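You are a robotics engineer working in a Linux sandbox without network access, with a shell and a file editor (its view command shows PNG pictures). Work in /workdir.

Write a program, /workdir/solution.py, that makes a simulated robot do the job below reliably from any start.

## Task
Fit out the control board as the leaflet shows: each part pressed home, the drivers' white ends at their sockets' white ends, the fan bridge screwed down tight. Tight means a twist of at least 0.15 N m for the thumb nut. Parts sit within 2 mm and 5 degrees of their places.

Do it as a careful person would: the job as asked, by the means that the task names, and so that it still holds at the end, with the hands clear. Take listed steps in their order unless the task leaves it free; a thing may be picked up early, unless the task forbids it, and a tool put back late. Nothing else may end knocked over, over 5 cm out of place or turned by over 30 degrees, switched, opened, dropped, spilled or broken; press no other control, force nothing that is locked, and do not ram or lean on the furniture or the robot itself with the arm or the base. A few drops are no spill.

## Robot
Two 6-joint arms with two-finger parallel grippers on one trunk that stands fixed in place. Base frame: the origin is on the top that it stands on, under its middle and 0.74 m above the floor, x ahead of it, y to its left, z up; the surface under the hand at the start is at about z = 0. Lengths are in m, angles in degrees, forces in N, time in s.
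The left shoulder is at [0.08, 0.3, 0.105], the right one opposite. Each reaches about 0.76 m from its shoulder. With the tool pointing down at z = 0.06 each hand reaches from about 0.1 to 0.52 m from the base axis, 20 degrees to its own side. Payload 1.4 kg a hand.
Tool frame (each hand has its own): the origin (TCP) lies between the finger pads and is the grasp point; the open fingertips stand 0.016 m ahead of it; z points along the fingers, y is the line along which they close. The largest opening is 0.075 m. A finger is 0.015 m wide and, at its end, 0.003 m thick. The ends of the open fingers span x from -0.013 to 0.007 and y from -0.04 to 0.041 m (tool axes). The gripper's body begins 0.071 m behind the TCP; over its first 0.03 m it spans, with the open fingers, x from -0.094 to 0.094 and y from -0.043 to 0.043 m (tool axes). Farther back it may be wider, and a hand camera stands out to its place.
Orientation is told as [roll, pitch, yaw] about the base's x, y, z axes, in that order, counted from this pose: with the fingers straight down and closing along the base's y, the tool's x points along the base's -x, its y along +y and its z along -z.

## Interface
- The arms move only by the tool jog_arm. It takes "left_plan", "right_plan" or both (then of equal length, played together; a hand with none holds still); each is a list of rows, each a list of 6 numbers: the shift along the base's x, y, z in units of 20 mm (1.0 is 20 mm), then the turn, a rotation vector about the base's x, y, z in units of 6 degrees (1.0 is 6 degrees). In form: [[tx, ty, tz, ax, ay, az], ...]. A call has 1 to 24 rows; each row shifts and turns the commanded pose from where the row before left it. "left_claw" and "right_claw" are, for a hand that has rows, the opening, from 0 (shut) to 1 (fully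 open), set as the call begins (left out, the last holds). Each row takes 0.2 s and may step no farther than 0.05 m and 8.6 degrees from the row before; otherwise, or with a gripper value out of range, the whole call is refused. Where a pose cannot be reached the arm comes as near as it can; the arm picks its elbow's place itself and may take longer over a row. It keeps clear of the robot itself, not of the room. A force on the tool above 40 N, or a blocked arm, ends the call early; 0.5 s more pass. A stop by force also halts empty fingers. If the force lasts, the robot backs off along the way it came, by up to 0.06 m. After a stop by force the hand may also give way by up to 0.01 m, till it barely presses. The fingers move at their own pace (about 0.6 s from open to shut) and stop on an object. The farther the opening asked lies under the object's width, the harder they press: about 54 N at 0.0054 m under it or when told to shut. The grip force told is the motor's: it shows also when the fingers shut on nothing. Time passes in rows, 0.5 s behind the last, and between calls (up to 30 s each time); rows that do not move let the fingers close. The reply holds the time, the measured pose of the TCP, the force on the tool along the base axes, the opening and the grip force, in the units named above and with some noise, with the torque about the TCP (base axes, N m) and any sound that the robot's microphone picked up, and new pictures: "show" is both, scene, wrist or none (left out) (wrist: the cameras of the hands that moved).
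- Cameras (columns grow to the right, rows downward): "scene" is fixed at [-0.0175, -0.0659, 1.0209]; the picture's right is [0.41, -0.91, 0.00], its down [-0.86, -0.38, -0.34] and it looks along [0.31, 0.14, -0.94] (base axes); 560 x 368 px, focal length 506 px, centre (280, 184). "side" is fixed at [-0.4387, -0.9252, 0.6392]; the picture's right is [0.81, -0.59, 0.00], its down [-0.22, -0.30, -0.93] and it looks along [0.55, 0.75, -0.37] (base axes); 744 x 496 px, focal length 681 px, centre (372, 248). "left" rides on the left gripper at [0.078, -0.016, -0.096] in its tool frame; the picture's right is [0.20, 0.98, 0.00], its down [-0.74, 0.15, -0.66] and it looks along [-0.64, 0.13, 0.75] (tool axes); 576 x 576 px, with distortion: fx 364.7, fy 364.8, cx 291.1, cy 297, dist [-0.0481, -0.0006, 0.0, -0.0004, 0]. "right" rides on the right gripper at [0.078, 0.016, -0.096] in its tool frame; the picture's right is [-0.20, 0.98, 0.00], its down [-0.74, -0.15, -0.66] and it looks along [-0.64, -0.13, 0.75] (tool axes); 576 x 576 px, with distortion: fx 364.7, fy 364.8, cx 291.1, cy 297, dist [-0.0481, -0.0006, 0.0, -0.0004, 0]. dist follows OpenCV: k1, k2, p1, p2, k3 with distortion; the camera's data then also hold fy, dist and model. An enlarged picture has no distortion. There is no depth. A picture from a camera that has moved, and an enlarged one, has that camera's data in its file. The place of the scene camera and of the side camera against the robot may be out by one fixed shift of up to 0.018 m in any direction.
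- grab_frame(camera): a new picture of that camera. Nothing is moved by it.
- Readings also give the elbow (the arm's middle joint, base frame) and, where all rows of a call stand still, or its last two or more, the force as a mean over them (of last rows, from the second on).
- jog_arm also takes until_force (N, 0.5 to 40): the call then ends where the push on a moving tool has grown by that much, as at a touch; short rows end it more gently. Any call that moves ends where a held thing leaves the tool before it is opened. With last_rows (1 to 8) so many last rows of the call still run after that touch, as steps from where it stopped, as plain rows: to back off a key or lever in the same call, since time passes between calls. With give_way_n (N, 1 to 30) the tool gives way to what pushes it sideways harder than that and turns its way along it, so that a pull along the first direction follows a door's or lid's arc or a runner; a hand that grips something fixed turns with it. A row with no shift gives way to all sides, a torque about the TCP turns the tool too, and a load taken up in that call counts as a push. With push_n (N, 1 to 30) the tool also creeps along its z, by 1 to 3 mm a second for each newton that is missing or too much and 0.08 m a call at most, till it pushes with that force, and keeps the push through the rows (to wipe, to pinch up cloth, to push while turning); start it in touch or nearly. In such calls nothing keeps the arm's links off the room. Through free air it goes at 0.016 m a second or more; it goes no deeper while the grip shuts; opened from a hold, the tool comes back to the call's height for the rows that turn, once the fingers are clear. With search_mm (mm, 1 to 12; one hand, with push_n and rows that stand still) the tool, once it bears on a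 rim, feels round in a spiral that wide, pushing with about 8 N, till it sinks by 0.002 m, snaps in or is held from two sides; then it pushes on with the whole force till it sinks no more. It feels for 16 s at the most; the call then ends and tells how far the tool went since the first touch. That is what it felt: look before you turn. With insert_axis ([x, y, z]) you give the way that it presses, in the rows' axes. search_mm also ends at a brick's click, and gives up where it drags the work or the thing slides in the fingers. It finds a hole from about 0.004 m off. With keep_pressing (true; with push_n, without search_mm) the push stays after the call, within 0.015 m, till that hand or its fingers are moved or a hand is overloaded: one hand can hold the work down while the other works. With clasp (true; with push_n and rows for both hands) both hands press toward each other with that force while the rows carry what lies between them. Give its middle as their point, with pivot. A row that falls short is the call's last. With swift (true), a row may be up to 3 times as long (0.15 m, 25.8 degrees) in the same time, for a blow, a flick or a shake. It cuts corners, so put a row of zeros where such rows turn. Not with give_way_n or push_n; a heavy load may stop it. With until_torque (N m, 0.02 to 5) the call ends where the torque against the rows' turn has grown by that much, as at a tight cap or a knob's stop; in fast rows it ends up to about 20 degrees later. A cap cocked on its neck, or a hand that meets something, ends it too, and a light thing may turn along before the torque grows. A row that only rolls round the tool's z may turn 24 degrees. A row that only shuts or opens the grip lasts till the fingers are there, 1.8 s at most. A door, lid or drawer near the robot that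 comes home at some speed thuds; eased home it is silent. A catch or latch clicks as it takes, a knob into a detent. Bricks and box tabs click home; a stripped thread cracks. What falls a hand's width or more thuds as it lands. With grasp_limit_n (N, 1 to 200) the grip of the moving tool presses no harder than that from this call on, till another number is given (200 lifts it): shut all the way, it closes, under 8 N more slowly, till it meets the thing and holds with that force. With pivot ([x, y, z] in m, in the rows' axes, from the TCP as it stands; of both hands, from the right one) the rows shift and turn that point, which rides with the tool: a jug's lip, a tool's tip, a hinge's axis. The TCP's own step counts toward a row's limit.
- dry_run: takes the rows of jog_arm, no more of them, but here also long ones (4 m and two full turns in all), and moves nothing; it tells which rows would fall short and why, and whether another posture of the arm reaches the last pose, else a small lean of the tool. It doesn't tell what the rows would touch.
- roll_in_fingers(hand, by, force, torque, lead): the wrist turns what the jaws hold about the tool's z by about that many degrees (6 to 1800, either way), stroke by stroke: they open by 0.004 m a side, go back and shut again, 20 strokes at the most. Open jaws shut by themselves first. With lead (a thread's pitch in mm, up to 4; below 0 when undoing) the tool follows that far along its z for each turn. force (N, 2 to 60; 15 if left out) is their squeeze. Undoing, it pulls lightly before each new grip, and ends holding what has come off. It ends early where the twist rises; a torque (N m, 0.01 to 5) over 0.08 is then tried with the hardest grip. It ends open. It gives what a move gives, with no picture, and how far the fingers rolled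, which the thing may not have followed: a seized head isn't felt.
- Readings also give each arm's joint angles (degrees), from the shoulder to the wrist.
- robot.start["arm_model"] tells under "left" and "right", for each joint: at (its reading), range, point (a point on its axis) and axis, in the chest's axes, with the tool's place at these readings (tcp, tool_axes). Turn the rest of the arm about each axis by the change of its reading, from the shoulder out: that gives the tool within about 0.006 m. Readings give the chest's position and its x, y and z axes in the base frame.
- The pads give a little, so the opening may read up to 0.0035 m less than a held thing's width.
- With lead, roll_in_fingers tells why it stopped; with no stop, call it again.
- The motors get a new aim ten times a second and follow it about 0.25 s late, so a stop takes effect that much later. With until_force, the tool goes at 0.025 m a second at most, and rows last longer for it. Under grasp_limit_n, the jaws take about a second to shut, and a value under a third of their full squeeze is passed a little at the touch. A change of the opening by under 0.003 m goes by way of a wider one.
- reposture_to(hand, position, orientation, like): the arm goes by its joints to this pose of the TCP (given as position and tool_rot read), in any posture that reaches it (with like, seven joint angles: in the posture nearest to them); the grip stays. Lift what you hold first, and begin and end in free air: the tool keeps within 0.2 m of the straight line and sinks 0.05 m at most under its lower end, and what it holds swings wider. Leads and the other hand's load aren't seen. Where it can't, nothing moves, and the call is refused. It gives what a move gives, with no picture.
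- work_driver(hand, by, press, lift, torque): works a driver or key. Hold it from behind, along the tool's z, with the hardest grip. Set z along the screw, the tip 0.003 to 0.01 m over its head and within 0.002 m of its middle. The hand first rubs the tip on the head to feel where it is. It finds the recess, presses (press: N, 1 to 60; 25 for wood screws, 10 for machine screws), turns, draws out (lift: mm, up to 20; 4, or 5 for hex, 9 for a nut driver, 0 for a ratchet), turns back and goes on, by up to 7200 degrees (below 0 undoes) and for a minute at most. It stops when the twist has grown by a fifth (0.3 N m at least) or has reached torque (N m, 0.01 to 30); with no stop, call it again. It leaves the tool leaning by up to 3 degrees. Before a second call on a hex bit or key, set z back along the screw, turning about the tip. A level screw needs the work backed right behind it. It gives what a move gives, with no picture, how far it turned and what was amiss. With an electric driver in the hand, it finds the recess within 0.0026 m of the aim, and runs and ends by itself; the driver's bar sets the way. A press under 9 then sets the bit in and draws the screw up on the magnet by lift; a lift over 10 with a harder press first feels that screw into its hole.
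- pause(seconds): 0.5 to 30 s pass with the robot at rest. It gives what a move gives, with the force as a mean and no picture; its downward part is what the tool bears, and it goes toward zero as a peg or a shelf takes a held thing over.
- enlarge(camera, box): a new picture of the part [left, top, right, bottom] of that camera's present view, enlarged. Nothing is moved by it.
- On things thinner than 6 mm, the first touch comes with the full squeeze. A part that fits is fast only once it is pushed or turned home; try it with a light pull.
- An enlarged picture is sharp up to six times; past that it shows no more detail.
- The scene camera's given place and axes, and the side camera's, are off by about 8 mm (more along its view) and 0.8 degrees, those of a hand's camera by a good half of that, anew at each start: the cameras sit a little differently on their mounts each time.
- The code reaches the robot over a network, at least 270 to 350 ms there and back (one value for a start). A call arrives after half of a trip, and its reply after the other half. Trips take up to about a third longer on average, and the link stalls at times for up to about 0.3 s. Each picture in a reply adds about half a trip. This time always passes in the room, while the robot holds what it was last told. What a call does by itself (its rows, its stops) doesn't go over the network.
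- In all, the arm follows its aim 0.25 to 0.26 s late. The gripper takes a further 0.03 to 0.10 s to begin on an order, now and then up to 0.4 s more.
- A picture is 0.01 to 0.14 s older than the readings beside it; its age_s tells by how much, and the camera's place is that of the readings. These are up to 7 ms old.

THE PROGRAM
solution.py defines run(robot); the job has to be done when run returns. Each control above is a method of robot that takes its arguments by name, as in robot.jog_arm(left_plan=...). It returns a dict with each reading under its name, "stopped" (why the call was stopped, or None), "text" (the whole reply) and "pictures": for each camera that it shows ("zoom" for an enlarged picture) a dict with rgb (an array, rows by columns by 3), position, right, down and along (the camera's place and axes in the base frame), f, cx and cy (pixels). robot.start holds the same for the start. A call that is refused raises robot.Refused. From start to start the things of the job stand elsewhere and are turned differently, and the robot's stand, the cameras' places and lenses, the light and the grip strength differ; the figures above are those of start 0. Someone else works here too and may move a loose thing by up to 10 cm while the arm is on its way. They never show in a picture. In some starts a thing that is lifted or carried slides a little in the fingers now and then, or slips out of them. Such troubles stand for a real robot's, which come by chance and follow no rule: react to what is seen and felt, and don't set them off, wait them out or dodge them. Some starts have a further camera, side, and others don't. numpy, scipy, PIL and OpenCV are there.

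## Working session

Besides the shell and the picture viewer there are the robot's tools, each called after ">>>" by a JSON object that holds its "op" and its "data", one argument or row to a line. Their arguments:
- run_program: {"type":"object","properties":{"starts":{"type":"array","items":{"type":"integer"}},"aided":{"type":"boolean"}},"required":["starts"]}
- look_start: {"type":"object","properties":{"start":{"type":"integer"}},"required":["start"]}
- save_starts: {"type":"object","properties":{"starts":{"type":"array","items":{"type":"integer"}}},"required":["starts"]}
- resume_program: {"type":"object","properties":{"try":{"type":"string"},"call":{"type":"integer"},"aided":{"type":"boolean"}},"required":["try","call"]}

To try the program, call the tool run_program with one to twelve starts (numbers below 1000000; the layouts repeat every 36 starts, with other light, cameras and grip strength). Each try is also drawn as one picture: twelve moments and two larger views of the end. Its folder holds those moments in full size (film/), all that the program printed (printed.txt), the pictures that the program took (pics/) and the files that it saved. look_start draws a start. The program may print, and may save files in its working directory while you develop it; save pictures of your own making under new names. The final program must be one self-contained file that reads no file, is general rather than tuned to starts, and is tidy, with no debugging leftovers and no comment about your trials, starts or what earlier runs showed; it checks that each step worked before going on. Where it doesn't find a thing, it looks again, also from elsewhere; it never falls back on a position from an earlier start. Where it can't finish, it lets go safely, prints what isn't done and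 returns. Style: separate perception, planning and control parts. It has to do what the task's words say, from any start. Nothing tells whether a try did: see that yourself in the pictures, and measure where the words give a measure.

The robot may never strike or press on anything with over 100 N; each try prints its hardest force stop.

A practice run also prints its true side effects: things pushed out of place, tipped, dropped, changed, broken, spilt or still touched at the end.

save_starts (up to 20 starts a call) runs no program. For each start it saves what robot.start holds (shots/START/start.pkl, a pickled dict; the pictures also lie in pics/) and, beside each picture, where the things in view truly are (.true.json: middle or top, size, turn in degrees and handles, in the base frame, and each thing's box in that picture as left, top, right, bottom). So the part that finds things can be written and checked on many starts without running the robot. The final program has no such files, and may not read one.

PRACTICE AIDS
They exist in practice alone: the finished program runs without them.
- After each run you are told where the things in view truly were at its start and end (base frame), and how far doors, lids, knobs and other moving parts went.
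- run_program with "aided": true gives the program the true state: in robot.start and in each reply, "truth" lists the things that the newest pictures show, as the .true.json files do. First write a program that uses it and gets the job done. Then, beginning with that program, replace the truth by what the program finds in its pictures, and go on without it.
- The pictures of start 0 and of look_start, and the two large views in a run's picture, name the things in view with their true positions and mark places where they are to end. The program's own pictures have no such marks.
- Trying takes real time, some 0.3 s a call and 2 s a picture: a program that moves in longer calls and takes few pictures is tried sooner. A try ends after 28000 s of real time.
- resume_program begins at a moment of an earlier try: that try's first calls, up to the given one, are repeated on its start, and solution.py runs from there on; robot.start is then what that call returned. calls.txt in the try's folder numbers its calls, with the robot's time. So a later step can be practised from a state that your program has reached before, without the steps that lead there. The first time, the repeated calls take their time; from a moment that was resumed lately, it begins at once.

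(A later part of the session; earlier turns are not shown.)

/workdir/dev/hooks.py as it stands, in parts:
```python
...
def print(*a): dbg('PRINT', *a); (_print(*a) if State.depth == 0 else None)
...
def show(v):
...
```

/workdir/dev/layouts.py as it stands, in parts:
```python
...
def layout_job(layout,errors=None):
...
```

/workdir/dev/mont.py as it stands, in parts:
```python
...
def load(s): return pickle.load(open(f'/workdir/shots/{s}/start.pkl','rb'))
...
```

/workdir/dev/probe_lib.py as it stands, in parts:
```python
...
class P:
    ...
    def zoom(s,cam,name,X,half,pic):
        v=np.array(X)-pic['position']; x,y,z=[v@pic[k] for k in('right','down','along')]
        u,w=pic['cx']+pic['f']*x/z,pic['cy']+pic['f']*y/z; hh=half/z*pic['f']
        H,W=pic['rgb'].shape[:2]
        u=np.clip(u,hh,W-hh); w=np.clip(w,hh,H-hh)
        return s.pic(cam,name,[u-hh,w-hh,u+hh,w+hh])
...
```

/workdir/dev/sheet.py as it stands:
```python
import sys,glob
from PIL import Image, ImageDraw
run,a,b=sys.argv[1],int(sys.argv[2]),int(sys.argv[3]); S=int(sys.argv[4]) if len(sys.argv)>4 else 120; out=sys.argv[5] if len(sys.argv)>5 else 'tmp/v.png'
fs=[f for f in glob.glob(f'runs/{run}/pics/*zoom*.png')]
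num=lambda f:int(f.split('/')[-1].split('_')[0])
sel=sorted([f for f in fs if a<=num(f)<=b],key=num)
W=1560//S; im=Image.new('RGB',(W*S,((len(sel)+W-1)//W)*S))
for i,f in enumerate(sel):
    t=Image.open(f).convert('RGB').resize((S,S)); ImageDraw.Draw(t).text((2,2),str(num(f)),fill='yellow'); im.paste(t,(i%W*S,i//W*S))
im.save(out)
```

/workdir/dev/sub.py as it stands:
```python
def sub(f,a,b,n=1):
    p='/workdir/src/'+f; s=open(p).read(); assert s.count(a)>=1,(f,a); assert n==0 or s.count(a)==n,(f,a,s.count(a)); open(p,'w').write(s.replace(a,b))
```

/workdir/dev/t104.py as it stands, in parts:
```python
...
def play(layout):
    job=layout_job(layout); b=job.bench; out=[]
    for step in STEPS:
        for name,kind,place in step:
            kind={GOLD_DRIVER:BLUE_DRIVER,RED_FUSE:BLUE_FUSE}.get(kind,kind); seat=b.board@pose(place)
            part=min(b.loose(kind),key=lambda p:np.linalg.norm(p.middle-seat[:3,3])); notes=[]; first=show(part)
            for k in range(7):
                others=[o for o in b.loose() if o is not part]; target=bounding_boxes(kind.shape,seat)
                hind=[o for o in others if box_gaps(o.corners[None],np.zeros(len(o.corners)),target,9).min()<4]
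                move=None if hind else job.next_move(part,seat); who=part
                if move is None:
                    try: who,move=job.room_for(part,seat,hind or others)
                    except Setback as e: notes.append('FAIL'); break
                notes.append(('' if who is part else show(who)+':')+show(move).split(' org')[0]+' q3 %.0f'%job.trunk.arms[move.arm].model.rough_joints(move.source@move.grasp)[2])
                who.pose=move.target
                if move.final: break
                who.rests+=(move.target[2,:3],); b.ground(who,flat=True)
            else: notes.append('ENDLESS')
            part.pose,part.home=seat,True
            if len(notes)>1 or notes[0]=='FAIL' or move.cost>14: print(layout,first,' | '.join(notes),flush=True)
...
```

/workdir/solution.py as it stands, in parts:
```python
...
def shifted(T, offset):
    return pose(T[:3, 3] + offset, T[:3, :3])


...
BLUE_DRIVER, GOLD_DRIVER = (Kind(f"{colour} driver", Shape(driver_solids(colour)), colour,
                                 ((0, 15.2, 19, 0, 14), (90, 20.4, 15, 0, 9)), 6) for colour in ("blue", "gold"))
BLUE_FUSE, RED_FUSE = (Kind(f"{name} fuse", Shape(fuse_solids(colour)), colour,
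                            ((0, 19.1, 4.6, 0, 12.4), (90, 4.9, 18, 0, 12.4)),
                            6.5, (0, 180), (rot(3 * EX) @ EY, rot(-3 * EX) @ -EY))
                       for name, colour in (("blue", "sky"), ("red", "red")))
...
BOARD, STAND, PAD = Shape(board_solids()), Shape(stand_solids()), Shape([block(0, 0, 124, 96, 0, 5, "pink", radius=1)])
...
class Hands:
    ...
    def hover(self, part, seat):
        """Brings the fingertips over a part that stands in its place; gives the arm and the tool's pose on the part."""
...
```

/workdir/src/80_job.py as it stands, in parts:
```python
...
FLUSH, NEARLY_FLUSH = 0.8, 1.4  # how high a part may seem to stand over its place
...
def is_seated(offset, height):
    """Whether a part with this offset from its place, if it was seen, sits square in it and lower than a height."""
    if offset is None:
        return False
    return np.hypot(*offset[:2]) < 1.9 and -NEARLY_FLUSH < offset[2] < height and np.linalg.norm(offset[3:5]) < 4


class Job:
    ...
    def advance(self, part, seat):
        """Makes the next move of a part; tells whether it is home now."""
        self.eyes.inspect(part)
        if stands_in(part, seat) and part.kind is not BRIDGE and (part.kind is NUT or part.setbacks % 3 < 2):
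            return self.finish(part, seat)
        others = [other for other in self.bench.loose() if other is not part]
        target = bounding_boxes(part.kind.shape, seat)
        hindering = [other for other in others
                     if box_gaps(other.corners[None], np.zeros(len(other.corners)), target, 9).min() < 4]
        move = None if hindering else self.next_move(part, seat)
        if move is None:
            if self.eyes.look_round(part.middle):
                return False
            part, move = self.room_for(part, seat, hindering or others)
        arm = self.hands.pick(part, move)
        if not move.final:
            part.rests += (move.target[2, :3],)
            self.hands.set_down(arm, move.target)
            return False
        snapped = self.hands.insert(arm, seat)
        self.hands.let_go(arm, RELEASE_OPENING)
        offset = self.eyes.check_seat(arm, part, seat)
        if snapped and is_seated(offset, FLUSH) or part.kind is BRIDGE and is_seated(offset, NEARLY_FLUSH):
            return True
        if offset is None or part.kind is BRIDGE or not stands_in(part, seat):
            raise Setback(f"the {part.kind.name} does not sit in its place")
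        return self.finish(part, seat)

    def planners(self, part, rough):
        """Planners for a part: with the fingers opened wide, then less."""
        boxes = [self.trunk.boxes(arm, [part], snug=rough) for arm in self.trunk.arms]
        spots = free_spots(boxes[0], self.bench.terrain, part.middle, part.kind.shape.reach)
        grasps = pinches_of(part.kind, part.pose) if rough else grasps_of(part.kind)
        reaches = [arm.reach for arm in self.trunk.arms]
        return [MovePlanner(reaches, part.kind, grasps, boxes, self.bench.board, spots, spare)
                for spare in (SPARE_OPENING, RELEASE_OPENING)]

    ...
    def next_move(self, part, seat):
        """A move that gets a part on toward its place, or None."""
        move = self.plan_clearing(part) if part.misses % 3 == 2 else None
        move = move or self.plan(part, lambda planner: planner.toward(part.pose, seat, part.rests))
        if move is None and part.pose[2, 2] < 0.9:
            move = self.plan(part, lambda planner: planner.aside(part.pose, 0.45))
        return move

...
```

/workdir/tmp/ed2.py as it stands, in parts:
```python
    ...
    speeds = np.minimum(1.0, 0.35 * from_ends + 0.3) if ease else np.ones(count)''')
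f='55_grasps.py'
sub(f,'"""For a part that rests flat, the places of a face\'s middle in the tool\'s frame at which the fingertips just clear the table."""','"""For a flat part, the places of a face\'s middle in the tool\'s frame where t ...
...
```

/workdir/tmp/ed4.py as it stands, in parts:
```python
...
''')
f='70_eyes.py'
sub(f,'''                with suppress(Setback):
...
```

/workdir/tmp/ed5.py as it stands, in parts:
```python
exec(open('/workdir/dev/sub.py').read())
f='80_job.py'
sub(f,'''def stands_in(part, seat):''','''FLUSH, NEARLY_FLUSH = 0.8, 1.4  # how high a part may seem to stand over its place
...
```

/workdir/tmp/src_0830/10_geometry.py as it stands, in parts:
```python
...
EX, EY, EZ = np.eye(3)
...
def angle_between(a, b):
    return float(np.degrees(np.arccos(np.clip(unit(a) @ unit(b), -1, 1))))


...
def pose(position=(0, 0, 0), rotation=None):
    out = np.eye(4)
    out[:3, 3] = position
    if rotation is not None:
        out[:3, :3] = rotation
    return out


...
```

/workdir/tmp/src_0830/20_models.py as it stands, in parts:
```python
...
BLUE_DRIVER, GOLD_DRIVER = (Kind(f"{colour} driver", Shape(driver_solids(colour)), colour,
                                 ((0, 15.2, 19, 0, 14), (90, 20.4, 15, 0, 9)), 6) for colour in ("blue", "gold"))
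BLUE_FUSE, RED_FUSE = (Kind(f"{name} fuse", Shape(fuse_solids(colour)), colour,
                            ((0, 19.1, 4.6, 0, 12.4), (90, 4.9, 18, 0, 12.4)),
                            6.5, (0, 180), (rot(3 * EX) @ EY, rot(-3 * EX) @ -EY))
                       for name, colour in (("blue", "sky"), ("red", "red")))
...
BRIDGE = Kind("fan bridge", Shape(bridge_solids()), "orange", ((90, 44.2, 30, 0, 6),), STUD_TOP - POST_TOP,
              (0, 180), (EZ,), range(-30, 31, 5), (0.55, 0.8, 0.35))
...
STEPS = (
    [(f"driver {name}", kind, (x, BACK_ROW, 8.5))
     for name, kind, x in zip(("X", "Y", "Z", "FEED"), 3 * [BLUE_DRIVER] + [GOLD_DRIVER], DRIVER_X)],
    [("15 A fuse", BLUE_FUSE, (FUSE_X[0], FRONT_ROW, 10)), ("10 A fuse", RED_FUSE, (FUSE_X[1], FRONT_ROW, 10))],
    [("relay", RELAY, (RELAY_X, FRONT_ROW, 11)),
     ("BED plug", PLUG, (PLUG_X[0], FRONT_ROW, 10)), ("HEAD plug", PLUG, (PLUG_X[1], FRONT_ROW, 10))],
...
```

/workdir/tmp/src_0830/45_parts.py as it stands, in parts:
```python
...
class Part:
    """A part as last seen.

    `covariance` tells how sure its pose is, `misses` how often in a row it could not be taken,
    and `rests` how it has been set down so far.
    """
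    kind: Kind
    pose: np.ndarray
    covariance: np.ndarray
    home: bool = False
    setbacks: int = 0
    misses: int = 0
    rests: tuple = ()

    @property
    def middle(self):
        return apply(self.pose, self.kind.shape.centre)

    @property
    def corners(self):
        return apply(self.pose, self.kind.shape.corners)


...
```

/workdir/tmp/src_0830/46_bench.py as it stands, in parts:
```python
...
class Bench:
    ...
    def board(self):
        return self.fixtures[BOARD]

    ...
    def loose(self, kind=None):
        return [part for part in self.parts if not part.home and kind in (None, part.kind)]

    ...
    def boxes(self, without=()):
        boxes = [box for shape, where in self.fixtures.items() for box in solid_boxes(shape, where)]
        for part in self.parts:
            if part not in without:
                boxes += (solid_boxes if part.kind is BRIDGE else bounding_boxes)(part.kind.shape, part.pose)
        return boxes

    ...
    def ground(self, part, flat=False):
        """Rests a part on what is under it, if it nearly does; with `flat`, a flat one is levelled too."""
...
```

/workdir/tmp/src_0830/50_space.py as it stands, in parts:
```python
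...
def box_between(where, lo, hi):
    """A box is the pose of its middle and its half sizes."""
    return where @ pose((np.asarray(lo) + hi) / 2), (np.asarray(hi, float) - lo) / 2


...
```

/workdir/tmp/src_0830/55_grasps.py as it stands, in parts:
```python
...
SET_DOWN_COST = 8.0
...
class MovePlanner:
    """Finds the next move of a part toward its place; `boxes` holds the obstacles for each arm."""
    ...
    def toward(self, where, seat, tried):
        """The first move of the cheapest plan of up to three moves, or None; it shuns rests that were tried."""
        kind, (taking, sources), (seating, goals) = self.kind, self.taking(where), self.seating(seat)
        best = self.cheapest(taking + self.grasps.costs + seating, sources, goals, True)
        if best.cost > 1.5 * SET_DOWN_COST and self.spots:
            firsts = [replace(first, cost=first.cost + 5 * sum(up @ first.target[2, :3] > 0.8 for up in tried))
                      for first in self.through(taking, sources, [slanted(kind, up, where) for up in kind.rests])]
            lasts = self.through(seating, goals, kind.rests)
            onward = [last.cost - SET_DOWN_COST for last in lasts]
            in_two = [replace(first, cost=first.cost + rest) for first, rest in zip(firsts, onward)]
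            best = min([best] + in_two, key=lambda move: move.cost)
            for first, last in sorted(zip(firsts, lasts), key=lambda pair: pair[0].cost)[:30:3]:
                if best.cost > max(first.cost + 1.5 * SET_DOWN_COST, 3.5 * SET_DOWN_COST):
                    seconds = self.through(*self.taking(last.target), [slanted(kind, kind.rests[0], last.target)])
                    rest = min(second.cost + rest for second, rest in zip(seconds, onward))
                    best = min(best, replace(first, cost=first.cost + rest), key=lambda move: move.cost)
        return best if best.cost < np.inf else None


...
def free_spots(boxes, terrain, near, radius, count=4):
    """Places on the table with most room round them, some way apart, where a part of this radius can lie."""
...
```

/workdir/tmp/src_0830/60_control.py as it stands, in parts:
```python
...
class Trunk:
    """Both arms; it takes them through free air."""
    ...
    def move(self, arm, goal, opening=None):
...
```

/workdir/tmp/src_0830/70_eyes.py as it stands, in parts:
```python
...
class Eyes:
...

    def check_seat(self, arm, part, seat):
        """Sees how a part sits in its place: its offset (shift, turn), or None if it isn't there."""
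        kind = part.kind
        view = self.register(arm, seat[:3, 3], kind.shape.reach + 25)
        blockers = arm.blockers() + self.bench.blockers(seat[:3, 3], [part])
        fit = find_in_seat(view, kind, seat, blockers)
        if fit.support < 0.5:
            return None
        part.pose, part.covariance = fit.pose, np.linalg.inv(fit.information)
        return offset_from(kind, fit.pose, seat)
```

```bash
cd /workdir; cat > tmp/ed6.py <<'EOF'
exec(open('/workdir/dev/sub.py').read())
f='80_job.py'
sub(f,'''            part.rests += (move.target[2, :3],)
''','''            part.rests += (move.target,)
''')
sub(f,'''        spots = free_spots(boxes[0], self.bench.terrain, part.middle, part.kind.shape.reach)
''','''        spots = spots_for(part, boxes[0], self.bench.terrain)
''')
sub(f,'''        if snapped and is_seated(offset, FLUSH) or part.kind is BRIDGE and is_seated(offset, NEARLY_FLUSH):
            return True
''','''        if part.kind is BRIDGE and is_seated(offset, NEARLY_FLUSH):
            return True
        if snapped and is_seated(offset, FLUSH) and self.eyes.can_tell_height(arm, seat[:3, 3]):
            return True
''')
f='70_eyes.py'
sub(f,'''    def check_seat(self, arm, part, seat):''','''    def can_tell_height(self, arm, point):
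        """Whether the camera sees a point from far enough aside to tell how high it lies."""
        return angle_between((arm.tool @ arm.model.mount)[:3, 3] - point, EZ) > 22

    def check_seat(self, arm, part, seat):''')
f='55_grasps.py'
sub(f,'''5 * sum(up @ first.target[2, :3] > 0.8 for up in tried))''','''5 * np.sum(ups @ first.target[2, :3] > 0.8))''')
sub(f,'''        if best.cost > 1.5 * SET_DOWN_COST and self.spots:
''','''        if best.cost > 1.5 * SET_DOWN_COST and self.spots:
            ups = np.reshape(tried, (-1, 4, 4))[:, 2, :3]
''')
open('/workdir/src/55_grasps.py','a').write('''

def spots_for(part, boxes, terrain):
    """Free spots for a part: more of them for each time that it was set down, and none where that was twice."""
    places = np.reshape(part.rests, (-1, 4, 4))[:, :3, 3]
    worn = [box_between(pose(place), np.full(3, -30), np.full(3, 30)) for place in places
            if np.sum(np.linalg.norm(places - place, axis=1) < 45) > 1]
    return free_spots(boxes + worn, terrain, part.middle, part.kind.shape.reach, min(4 + 3 * len(places), 13))
''')
sub('45_parts.py','and `rests` how it has been set down so far.','and `rests` the poses in which it has been set down so far.')
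EOF
python3 tmp/ed6.py; grep -n "\.rests" src/*.py dev/hooks.py | grep -v "kind.rests"; sed -n '/^def angle_between/,/^$/p' src/10_geometry.py; dev/build.sh; sed -i 's/move.target\[2,:3\],)/move.target,)/' dev/t104.py
cat > dev/t111.py <<'EOF'
exec(open('/workdir/dev/layouts.py').read())
Trunk.has_room=lambda s,side,t:True
_t=MovePlanner.toward
def toward(s,where,seat,tried):
    m=_t(s,where,seat,tried)
    return None if m and m.final and where[0,3]>380 else m
MovePlanner.toward=toward
job=layout_job(17); b=job.bench
for (name,kind,place),p in zip(STEPS[0],b.loose(BLUE_DRIVER)): p.pose,p.home=b.board@pose(place),True
seat=b.board@pose(STEPS[1][0][2])
part=max(b.loose(BLUE_FUSE),key=lambda p:p.middle[0])
for k in range(8):
    t0=time.process_time(); print('spots',np.array(job.planners(part,False)[0].spots)[:,:2].astype(int).tolist())
    m=job.next_move(part,seat); print(show(part),show(m),'cpu %.0f'%(time.process_time()-t0),flush=True)
    if m is None or m.final: break
    part.pose=m.target; part.rests+=(m.target,); b.ground(part,flat=True)
EOF
(timeout 150 python3 dev/t111.py > tmp/t111.out 2>&1 &) ; python3 - <<'EOF'
import json,numpy as np,glob,re,pickle
j=json.load(open('/workdir/runs/033_start225/pics/331_zoom.json')); p=np.array(j['position'])*1000
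d=np.array(j['along'])+np.array(j['right'])*(288-j['cx'])/j['f']+np.array(j['down'])*(288-j['cy'])/j['f']; print('225 sight',np.degrees(np.arccos(-d[2]/np.linalg.norm(d))))
for run in ['031_start154','031_start157','031_start164','031_start167']:
    L=open(f'/workdir/runs/{run}/debug.txt').read().splitlines(); out=[]
    fs=sorted(glob.glob(f'/workdir/runs/{run}/pics/*zoom.json'),key=lambda f:int(f.split('/')[-1].split('_')[0]))
    calls=[l.split() for l in open(f'/workdir/runs/{run}/calls.txt')]; en=[int(c[0]) for c in calls if c[-1]=='enlarge']
    for i,l in enumerate(L):
        if 'check_seat' in l and 'nut' not in l and 'bridge' not in l:
            t=float(l.split()[1]); k=int(np.argmin([abs(float(calls[n-1][1])-t) for n in en])); j=json.load(open(fs[k]))
            d=np.array(j['along'])+np.array(j['right'])*(288-j['cx'])/j['f']+np.array(j['down'])*(288-j['cy'])/j['f']
            out.append(l.split('check_seat ')[1].split('@')[0].split()[-1][0]+'%.0f'%np.degrees(np.arccos(-d[2]/np.linalg.norm(d))))
    print(run,' '.join(out))
EOF
sleep 45; cat tmp/t111.out
```

```text
src/55_grasps.py:276:    places = np.reshape(part.rests, (-1, 4, 4))[:, :3, 3]
src/80_job.py:88:            part.rests += (move.target,)
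src/80_job.py:122:        move = move or self.plan(part, lambda planner: planner.toward(part.pose, seat, part.rests))
def angle_between(a, b):
    return float(np.degrees(np.arccos(np.clip(unit(a) @ unit(b), -1, 1))))

2847 solution.py
225 sight 10.062718856294056
031_start154 d43 d38 d37 d34 f80 f32 f31 f74 f31 f32 r29 p16 p26
031_start157 d36 d37 d41 d42 f16 f29 f72 f30 f30 f74 f30 f30 r24 p79 p35
031_start164 d44 d40 d41 d36 f74 f26 f26 f72 f26 f26 r30 p22 p32
031_start167 d33 d38 d39 d47 f71 f25 f26 f72 f27 f27 r31 p75 p31
spots [[415, -195], [190, 120], [295, 195], [220, 240]]
blue fuse@[ 391. -171.    2.] up[0.  1.  0.1] Move(13.7 R w19+11 lean -2>3 [ 415. -198.] up[ 0. -1.  0.] org[-7.2  0.  15.2]) cpu 6
spots [[415, -195], [190, 120], [295, 195], [220, 240], [310, 285], [235, 330], [175, -195]]
blue fuse@[ 415. -195.    2.] up[ 0.  -1.   0.1] Move(34.1 R w19+11 lean -2>-2 [ 418. -196.] up[ 0. -1.  0.] org[-7.2  0.  15.2]) cpu 6
spots [[190, 120], [295, 195], [220, 240], [310, 285], [235, 330], [175, -195], [445, -285], [175, -285], [235, -45], [235, 45]]
blue fuse@[ 415. -195.    2.] up[-0.  -1.   0.1] Move(14.0 R w19+11 lean -2>-2 [193. 119.] up[-0. -1.  0.] org[-7.2  0.  15.2]) cpu 6
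spots [[190, 120], [235, 195], [220, 285], [310, 270], [325, 180], [235, 45], [400, 300], [235, -45], [175, -195], [175, -285], [400, 120], [445, 15], [445, -75]]
blue fuse@[190. 120.   2.] up[ 0.  -1.   0.1] Move(44.1 L w19+11 lean -2>-2 [188. 118.] up[ 0. -1.  0.] org[-7.2  0.  15.2]) cpu 7
spots [[220, 255], [310, 195], [310, 285], [400, 300], [235, 30], [175, 330], [175, -195], [265, 120], [235, -60], [175, 180], [385, 135], [175, -285], [445, 15]]
blue fuse@[190. 120.   2.] up[-0.  -1.   0.1] Move(14.9 L w19+11 lean -47>40 final up[0. 0. 1.] org[-1.   0.  20.9]) cpu 4
```

```bash
cd /workdir; cat > dev/t112.py <<'EOF'
exec(open('/workdir/dev/layouts.py').read())
Trunk.travel=lambda s,arm,goal,opening=None:None
for dx,dy in ((0,0),(18,10),(-18,-10)):
    job=layout_job(17); b=job.bench; b.fixtures[BOARD]=shifted(b.board,(dx,dy,0)); out=[]
    for step in STEPS[:3]:
        ps=[]
        for name,kind,place in step:
            kind={GOLD_DRIVER:BLUE_DRIVER,RED_FUSE:BLUE_FUSE}.get(kind,kind); p=b.loose(kind)[0]; p.pose,p.home=b.board@pose(place),True; ps.append((name,p))
        for name,p in ps:
            try:
                arm,tool=job.hands.hover(p,p.pose); cam=(shifted(tool,EZ*(p.kind.pins+22))@arm.model.mount)[:3,3]
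                out.append('%s:%s%.0f/%.0f'%(name,arm.side[0],angle_between(tool[:3,2],-EZ),angle_between(cam-p.pose[:3,3],EZ)))
            except Setback as e: out.append(name+':FAIL')
    print(dx,dy,' '.join(out))
EOF
python3 dev/t112.py; awk 'length>120 {print FILENAME": "FNR": "length}' src/*.py; python3 dev/lint.py; sed -n '/def advance/,/def planners/p' src/80_job.py; cp solution.py tmp/solution_0925.py; cp -r src tmp/src_0925
```

```text
0 0 driver X:l0/27 driver Y:r0/27 driver Z:r0/27 driver FEED:r0/27 15 A fuse:l0/28 10 A fuse:r0/28 relay:r0/26 BED plug:l0/27 HEAD plug:l0/27
18 10 driver X:l0/27 driver Y:l0/27 driver Z:r0/27 driver FEED:r0/27 15 A fuse:l0/28 10 A fuse:r0/28 relay:r0/26 BED plug:l0/27 HEAD plug:l0/27
-18 -10 driver X:l0/27 driver Y:r0/27 driver Z:r0/27 driver FEED:r0/27 15 A fuse:l0/28 10 A fuse:l0/28 relay:r0/26 BED plug:l0/27 HEAD plug:l0/27
unused []
undefined ['mishap', 'refusal']
material ground
    def advance(self, part, seat):
        """Makes the next move of a part; tells whether it is home now."""
        self.eyes.inspect(part)
        if stands_in(part, seat) and part.kind is not BRIDGE and (part.kind is NUT or part.setbacks % 3 < 2):
            return self.finish(part, seat)
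        others = [other for other in self.bench.loose() if other is not part]
        target = bounding_boxes(part.kind.shape, seat)
        hindering = [other for other in others
                     if box_gaps(other.corners[None], np.zeros(len(other.corners)), target, 9).min() < 4]
        move = None if hindering else self.next_move(part, seat)
        if move is None:
            if self.eyes.look_round(part.middle):
                return False
            part, move = self.room_for(part, seat, hindering or others)
        arm = self.hands.pick(part, move)
        if not move.final:
            part.rests += (move.target,)
            self.hands.set_down(arm, move.target)
            return False
        snapped = self.hands.insert(arm, seat)
        self.hands.let_go(arm, RELEASE_OPENING)
        offset = self.eyes.check_seat(arm, part, seat)
        if part.kind is BRIDGE and is_seated(offset, NEARLY_FLUSH):
            return True
        if snapped and is_seated(offset, FLUSH) and self.eyes.can_tell_height(arm, seat[:3, 3]):
            return True
        if offset is None or part.kind is BRIDGE or not stands_in(part, seat):
            raise Setback(f"the {part.kind.name} does not sit in its place")
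        return self.finish(part, seat)

    def planners(self, part, rough):
```

>>> {"op": "run_program", "data": {
  "starts": [269,271,278,274]
}}

```text
start 269: the program ran to its end; ended at 1889 s after 842 calls; force stops 0; side effects: none; picture: runs/034_start269/film.png
truly, at the start (base frame, m): fan bridge middle [0.447, 0.149, 0.008], turned -78.0 degrees; stepper driver middle [0.362, 0.262, 0.012], turned -6.0 degrees; stepper driver middle [0.173, 0.158, 0.017], turned -134.0 degrees; stepper driver middle [0.349, 0.202, 0.012], turned -135.0 degrees; stepper driver middle [0.185, 0.111, 0.008], turned 27.0 degrees; terminal plug middle [0.43, -0.34, 0.012], turned -88.0 degrees; terminal plug middle [0.173, 0.004, 0.012], turned -113.0 degrees; blade fuse middle [0.391, -0.171, 0.002], turned -28.0 degrees; blade fuse middle [0.21, -0.113, 0.002], turned 121.0 degrees; plug-in relay middle [0.161, -0.057, 0.017], turned 174.0 degrees; thumb nut middle [0.48, -0.131, 0.011], turned -57.0 degrees; thumb nut middle [0.378, -0.289, 0.011], turned -6.0 degrees; parts stand middle [0.29, -0.23, 0.008], turned -90.0 degrees; magnifying glass middle [0.57, 0.33, 0.009], turned 176.0 degrees; turntable platter middle [0.408, 0.465, 0.018], turned 20.0 degrees; scrap tray middle [0.275, -0.42, 0.014], turned -90.0 degrees
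truly, at the end (base frame, m): fan bridge middle [0.447, 0.149, 0.008], turned -78.0 degrees; stepper driver middle [0.377, -0.03, 0.029], turned -91.0 degrees; stepper driver middle [0.377, 0.0, 0.029], turned -90.0 degrees; stepper driver middle [0.377, 0.03, 0.029], turned -90.0 degrees; stepper driver middle [0.377, -0.06, 0.029], turned -91.0 degrees; terminal plug middle [0.43, -0.34, 0.012], turned -88.0 degrees; terminal plug middle [0.173, 0.004, 0.012], turned -113.0 degrees; blade fuse middle [0.43, -0.282, 0.002], turned -179.0 degrees; blade fuse middle [0.319, -0.045, 0.028], turned 90.0 degrees; plug-in relay middle [0.161, -0.057, 0.017], turned 174.0 degrees; thumb nut middle [0.48, -0.131, 0.011], turned -57.0 degrees; thumb nut middle [0.378, -0.289, 0.011], turned -6.0 degrees; scrap tray middle [0.275, -0.42, 0.014], turned -90.0 degrees; planet gear middle [0.258, 0.401, 0.007], turned -24.0 degrees; planet gear middle [0.276, 0.476, 0.007], turned -46.0 degrees; new hotend middle [0.268, -0.527, 0.011], turned -96.0 degrees
Not done: 15 A fuse, relay, BED plug, HEAD plug, fan bridge, left nut, right nut

start 271: the program ran to its end; ended at 2036 s after 898 calls; force stops 0; side effects: none; picture: runs/034_start271/film.png
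truly, at the start (base frame, m): fan bridge middle [0.325, 0.235, 0.008], turned -70.0 degrees; stepper driver middle [0.174, 0.265, 0.017], turned 52.0 degrees; stepper driver middle [0.124, 0.105, 0.012], turned -167.0 degrees; stepper driver middle [0.109, 0.172, 0.012], turned -59.0 degrees; stepper driver middle [0.404, 0.119, 0.012], turned 82.0 degrees; terminal plug middle [0.338, -0.155, 0.012], turned -86.0 degrees; terminal plug middle [0.127, -0.082, 0.012], turned 20.0 degrees; blade fuse middle [0.171, -0.055, 0.002], turned -48.0 degrees; blade fuse middle [0.214, -0.028, 0.002], turned -151.0 degrees; plug-in relay middle [0.166, -0.118, 0.017], turned -84.0 degrees; thumb nut middle [0.38, -0.332, 0.011], turned -28.0 degrees; thumb nut middle [0.414, -0.054, 0.011], turned 79.0 degrees; magnifying glass middle [0.52, 0.33, 0.009], turned 176.0 degrees; turntable platter middle [0.358, 0.465, 0.018], turned 20.0 degrees; parts stand middle [0.24, -0.23, 0.008], turned -90.0 degrees; antistatic pad middle [0.193, 0.23, 0.003], turned -75.0 degrees
truly, at the end (base frame, m): fan bridge middle [0.327, -0.014, 0.054], turned -90.0 degrees; stepper driver middle [0.327, 0.03, 0.029], turned -89.0 degrees; stepper driver middle [0.327, 0.0, 0.029], turned -90.0 degrees; stepper driver middle [0.327, -0.06, 0.029], turned -91.0 degrees; terminal plug middle [0.269, 0.021, 0.029], turned -90.0 degrees; terminal plug middle [0.269, 0.053, 0.029], turned -89.0 degrees; blade fuse middle [0.269, -0.012, 0.028], turned 90.0 degrees; blade fuse middle [0.269, -0.045, 0.028], turned 90.0 degrees; plug-in relay middle [0.269, -0.081, 0.035], turned -90.0 degrees; thumb nut middle [0.327, -0.091, 0.063], turned -61.0 degrees; thumb nut middle [0.327, 0.061,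 0.063], turned -87.0 degrees; scrap tray middle [0.225, -0.42, 0.014], turned -90.0 degrees; planet gear middle [0.208, 0.401, 0.007], turned -24.0 degrees; planet gear middle [0.226, 0.476, 0.007], turned -46.0 degrees; turntable platter middle [0.358, 0.465, 0.018], turned 20.0 degrees; new hotend middle [0.218, -0.527, 0.011], turned -96.0 degrees
10 A fuse: the red fuse is not where it was; trying again
The board is fitted out.

start 278: the program ran to its end; ended at 1809 s after 818 calls; force stops 0; side effects: none; picture: runs/034_start278/film.png
truly, at the start (base frame, m): fan bridge middle [0.409, 0.275, 0.008], turned 92.0 degrees; stepper driver middle [0.192, 0.254, 0.012], turned -43.0 degrees; stepper driver middle [0.257, 0.102, 0.012], turned -31.0 degrees; stepper driver middle [0.298, 0.207, 0.017], turned 85.0 degrees; stepper driver middle [0.452, 0.053, 0.012], turned -145.0 degrees; terminal plug middle [0.411, -0.126, 0.012], turned -163.0 degrees; terminal plug middle [0.522, -0.306, 0.012], turned -130.0 degrees; blade fuse middle [0.144, -0.063, 0.002], turned 155.0 degrees; blade fuse middle [0.112, 0.074, 0.002], turned -33.0 degrees; plug-in relay middle [0.253, -0.022, 0.017], turned -62.0 degrees; thumb nut middle [0.434, -0.21, 0.011], turned -78.0 degrees; thumb nut middle [0.222, -0.102, 0.011], turned 0.0 degrees; parts stand middle [0.29, -0.23, 0.008], turned -90.0 degrees; antistatic pad middle [0.29, 0.2, 0.003], turned -90.0 degrees; magnifying glass middle [0.57, 0.33, 0.009], turned 176.0 degrees; turntable platter middle [0.408, 0.465, 0.018], turned 20.0 degrees
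truly, at the end (base frame, m): fan bridge middle [0.377, -0.014, 0.054], turned 90.0 degrees; stepper driver middle [0.377, -0.03, 0.029], turned -91.0 degrees; stepper driver middle [0.377, 0.03, 0.029], turned -90.0 degrees; stepper driver middle [0.377, 0.0, 0.029], turned -90.0 degrees; stepper driver middle [0.377, -0.06, 0.029], turned -90.0 degrees; terminal plug middle [0.319, 0.053, 0.029], turned -90.0 degrees; terminal plug middle [0.319, 0.021, 0.029], turned -89.0 degrees; blade fuse middle [0.319, -0.012, 0.028], turned 90.0 degrees; blade fuse middle [0.319, -0.045, 0.028], turned 90.0 degrees; plug-in relay middle [0.319, -0.081, 0.035], turned -90.0 degrees; thumb nut middle [0.377, -0.091, 0.063], turned -126.0 degrees; thumb nut middle [0.377, 0.061, 0.063], turned -96.0 degrees; scrap tray middle [0.275, -0.42, 0.014], turned -90.0 degrees; planet gear middle [0.258, 0.401, 0.007], turned -24.0 degrees; planet gear middle [0.276, 0.476, 0.007], turned -46.0 degrees; new hotend middle [0.268, -0.527, 0.011], turned -96.0 degrees
driver Z: the right arm stopped early: out of reach; trying again
driver Z: the blue driver is not where it was; trying again
The board is fitted out.

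start 274: the program ran to its end; ended at 1857 s after 864 calls; force stops 0; side effects: none; picture: runs/034_start274/film.png
truly, at the start (base frame, m): fan bridge middle [0.401, 0.275, 0.008], turned 100.0 degrees; stepper driver middle [0.32, 0.265, 0.012], turned -125.0 degrees; stepper driver middle [0.184, 0.005, 0.012], turned 38.0 degrees; stepper driver middle [0.331, 0.185, 0.012], turned -132.0 degrees; stepper driver middle [0.216, 0.141, 0.017], turned 94.0 degrees; terminal plug middle [0.476, -0.025, 0.012], turned -4.0 degrees; terminal plug middle [0.368, -0.174, 0.012], turned 90.0 degrees; blade fuse middle [0.141, -0.018, 0.002], turned -157.0 degrees; blade fuse middle [0.242, -0.018, 0.002], turned 78.0 degrees; plug-in relay middle [0.203, -0.07, 0.017], turned -6.0 degrees; thumb nut middle [0.392, 0.134, 0.011], turned -70.0 degrees; thumb nut middle [0.411, -0.163, 0.011], turned -160.0 degrees; parts stand middle [0.29, -0.23, 0.008], turned -90.0 degrees; magnifying glass middle [0.57, 0.33, 0.009], turned 176.0 degrees; turntable platter middle [0.408, 0.465, 0.018], turned 20.0 degrees; planet gear middle [0.258, 0.401, 0.007], turned -24.0 degrees
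truly, at the end (base frame, m): fan bridge middle [0.377, -0.015, 0.054], turned 90.0 degrees; stepper driver middle [0.377, -0.03, 0.029], turned -91.0 degrees; stepper driver middle [0.377, 0.03, 0.029], turned -90.0 degrees; stepper driver middle [0.377, 0.0, 0.029], turned -90.0 degrees; stepper driver middle [0.377, -0.06, 0.029], turned -90.0 degrees; terminal plug middle [0.319, 0.053, 0.029], turned -89.0 degrees; terminal plug middle [0.319, 0.021, 0.029], turned -89.0 degrees; blade fuse middle [0.319, -0.012, 0.028], turned 90.0 degrees; blade fuse middle [0.319, -0.045, 0.028], turned 90.0 degrees; plug-in relay middle [0.319, -0.081, 0.035], turned -90.0 degrees; thumb nut middle [0.377, 0.061, 0.063], turned -136.0 degrees; thumb nut middle [0.377, -0.091, 0.063], turned 165.0 degrees; scrap tray middle [0.275, -0.42, 0.014], turned -90.0 degrees; planet gear middle [0.258, 0.401, 0.007], turned -24.0 degrees; planet gear middle [0.276, 0.476, 0.007], turned -46.0 degrees; new hotend middle [0.268, -0.527, 0.011], turned -96.0 degrees
driver X: the blue driver is not where it was; trying again
15 A fuse: the blue fuse sits badly in the fingers; trying again
The board is fitted out.
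```

```bash
cd /workdir; python3 - <<'EOF'
import json,numpy as np,glob
fs=sorted(glob.glob('/workdir/runs/034_start269/pics/*zoom.json'),key=lambda f:int(f.split('/')[-1].split('_')[0]))
out=[]
for f in fs:
    n=int(f.split('/')[-1].split('_')[0]); j=json.load(open(f)); p=np.array(j['position'])*1000
    d=np.array(j['along'])+np.array(j['right'])*(288-j['cx'])/j['f']+np.array(j['down'])*(288-j['cy'])/j['f']; d/=np.linalg.norm(d)
    if n>290: q=p+d*(15-p[2])/d[2]; out.append('%d:(%.0f,%.0f)z%.0f'%(n,q[0],q[1],p[2]))
print(' '.join(out))
EOF
python3 dev/sheet.py 034_start269 290 2000 110; cat dev/e13.py; sed -n '/^_advance/,$p' dev/hooks.py | head -70
```

```text
291:(340,172)z183 293:(388,19)z44 304:(234,-37)z150 306:(230,-32)z174 310:(242,-33)z149 319:(245,-7)z150 321:(390,-68)z161 329:(392,-67)z146 335:(388,-67)z142 342:(385,-68)z166 344:(386,-173)z141 347:(390,-178)z134 356:(403,-159)z144 359:(422,-216)z126 369:(422,-198)z139 372:(431,-213)z138 383:(433,-195)z146 387:(423,-216)z132 396:(422,-200)z138 399:(431,-214)z132 408:(435,-192)z142 410:(176,-199)z150 419:(158,-204)z147 423:(156,-201)z134 433:(181,-200)z151 435:(176,-202)z151 444:(159,-204)z148 449:(158,-202)z133 460:(183,-200)z152 462:(233,42)z139 470:(220,70)z176 473:(225,85)z139 483:(241,72)z150 485:(347,170)z143 492:(344,185)z140 496:(333,158)z132 507:(327,177)z142 510:(347,168)z134 519:(343,185)z137 523:(333,160)z127 532:(326,182)z135 535:(359,296)z138 542:(354,311)z136 546:(346,286)z138 556:(339,302)z147 559:(357,292)z128 567:(354,309)z135 569:(356,309)z135 578:(359,291)z146 580:(255,308)z130 589:(207,-123)z149 592:(212,-96)z138 603:(222,-82)z143 605:(176,-119)z135 616:(157,-157)z153 618:(166,-154)z170 628:(170,-155)z182 630:(440,-62)z51 632:(2118,-213)z32 634:(4113,-428)z32 645:(372,-58)z56 647:(328,-55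)z182 658:(329,-54)z178 661:(239,318)z156 665:(239,297)z133 675:(233,321)z144 679:(250,308)z135 688:(250,322)z136 692:(250,323)z130 705:(253,301)z140 707:(235,67)z147 713:(233,84)z144 716:(232,86)z137 725:(235,66)z145 727:(254,-21)z147 734:(232,-40)z143 737:(253,-5)z139 747:(254,-23)z144 749:(254,-20)z144 757:(229,-40)z144 759:(244,-41)z143 768:(246,-20)z152 771:(220,-137)z131 779:(215,-121)z142 784:(215,-118)z134 793:(216,-139)z141 795:(219,-137)z130 803:(214,-121)z143 807:(216,-117)z133 816:(217,-139)z142 818:(372,-162)z133 827:(389,-117)z144 828:(361,-149)z144 831:(376,-114)z137 832:(361,-146)z137 842:(368,-164)z143 844:(374,-162)z132 853:(387,-115)z142 854:(362,-148)z142 856:(377,-112)z137 857:(363,-145)z137 866:(372,-161)z145 868:(423,-291)z133 876:(424,-272)z140 880:(432,-287)z133 892:(434,-265)z142 895:(424,-290)z142

_full = Job.carry_out
def carry_out(self):
    spots = NEAR.get(start_number())
    if not spots: return _full(self)
    State.cap = 700 + 400 * len(spots)
    self.eyes.calibrate(); self.eyes.survey()
    for spot in spots:
        part = min(self.bench.loose(), key=lambda p: np.linalg.norm(p.middle[:2] - spot)); dbg('CHOSEN', show(part))
        for other in self.bench.loose(part.kind): other.setbacks = 6 * (other is not part)
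        name, kind, place = next(s for step in STEPS for s in step if s[1] is part.kind and s[0] in self.undone)
        if self.fit(name, kind, self.bench.board @ pose(place)): self.undone.remove(name)
Job.carry_out = carry_out
NEAR = {149: [(130, -317)]}
_advance = Job.advance
def advance(self, part, seat):
    State.seatpose = seat; log('state', **snapshot(self)); return _advance(self, part, seat)
Job.advance = advance
def _surveyed(self, r, *a):
    if State.job: log('state', **snapshot(State.job))
    return 'missing %s fixtures %s' % ([k.name for k in KINDS_ALL if self.bench.missing(k)], [NAMES[id(s)] for s in self.bench.fixtures])
trace(Eyes, 'calibrate'); trace(Eyes, 'survey', _surveyed, True); trace(Eyes, 'check_seat'); trace(Eyes, 'look_round')
trace(Trunk, 'move', lambda *a, **k: None); trace(Arm, 'jog', lambda *a, **k: None)
trace(Arm, 'lower', lambda s, r, *a: _rel(s)); trace(Arm, 'push', lambda s, r, *a: _rel(s))
trace(Hands, 'pick', lambda s, r, *a: _force(r), True); trace(Hands, 'reach_round', lambda s, r, p, m: 'err %s' % np.round(difference(r.tool, p.pose @ m.grasp), 1))
trace(Hands, 'set_down', None, True); trace(Hands, 'insert', None, True); trace(Hands, 'line_up', lambda s, r, arm, seat: _rel(arm) + ' q3 %.0f' % arm.q[2]); trace(Hands, 'press', None, True); trace(Hands, 'recover', None, True)
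trace(Hands, 'screw_down', None, True); trace(Job, 'plan'); trace(Job, 'room_for', None, True); trace(Trunk, 'has_room', lambda s, r, side, t: None if r else str(np.round(s.arms[side].model.rough_joints(t)))); trace(Job, 'advance', None, True); trace(Job, 'fit', None, True)
_init = Job.__init__
def __init__(self, robot): _init(self, robot); State.job = self
Job.__init__ = __init__
_follow = Arm.follow
def follow(self, way, *a, **k):
    _follow(self, way, *a, **k); callers = [sys._getframe(i).f_code.co_name for i in (1, 2)]
    if 'work_loose' in callers: dbg('loose', np.round(self.carried[:3, 3], 1), np.round(difference(self.carried, self.load.pose), 1), 'lag %.0f' % self.lag, _force(self), State.spy.last[self.side + '_torque'])
    if 'stroke' in callers and 'bearing' in k: State.twists.append('%.2f/%.1f' % (self.torque[2], (self.aim - self.q)[5]))
Arm.follow = follow
_stroke = Hands.stroke
def stroke(self, arm, *a):
    State.twists = []
    try: return _stroke(self, arm, *a)
    finally: dbg('twists', ' '.join(State.twists))
Hands.stroke = stroke
def start_number(): return int(os.getcwd().split('start')[-1].split('_')[0])
_run = run
def run(robot):
    try: _run(Spy(robot))
    except TimeUp: dbg('TIME UP')
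    except Exception: dbg(traceback.format_exc()); raise
    finally: dbg('END wall %.0f cpu %.0f' % (time.time() - State.spy.t0, time.process_time()))
```

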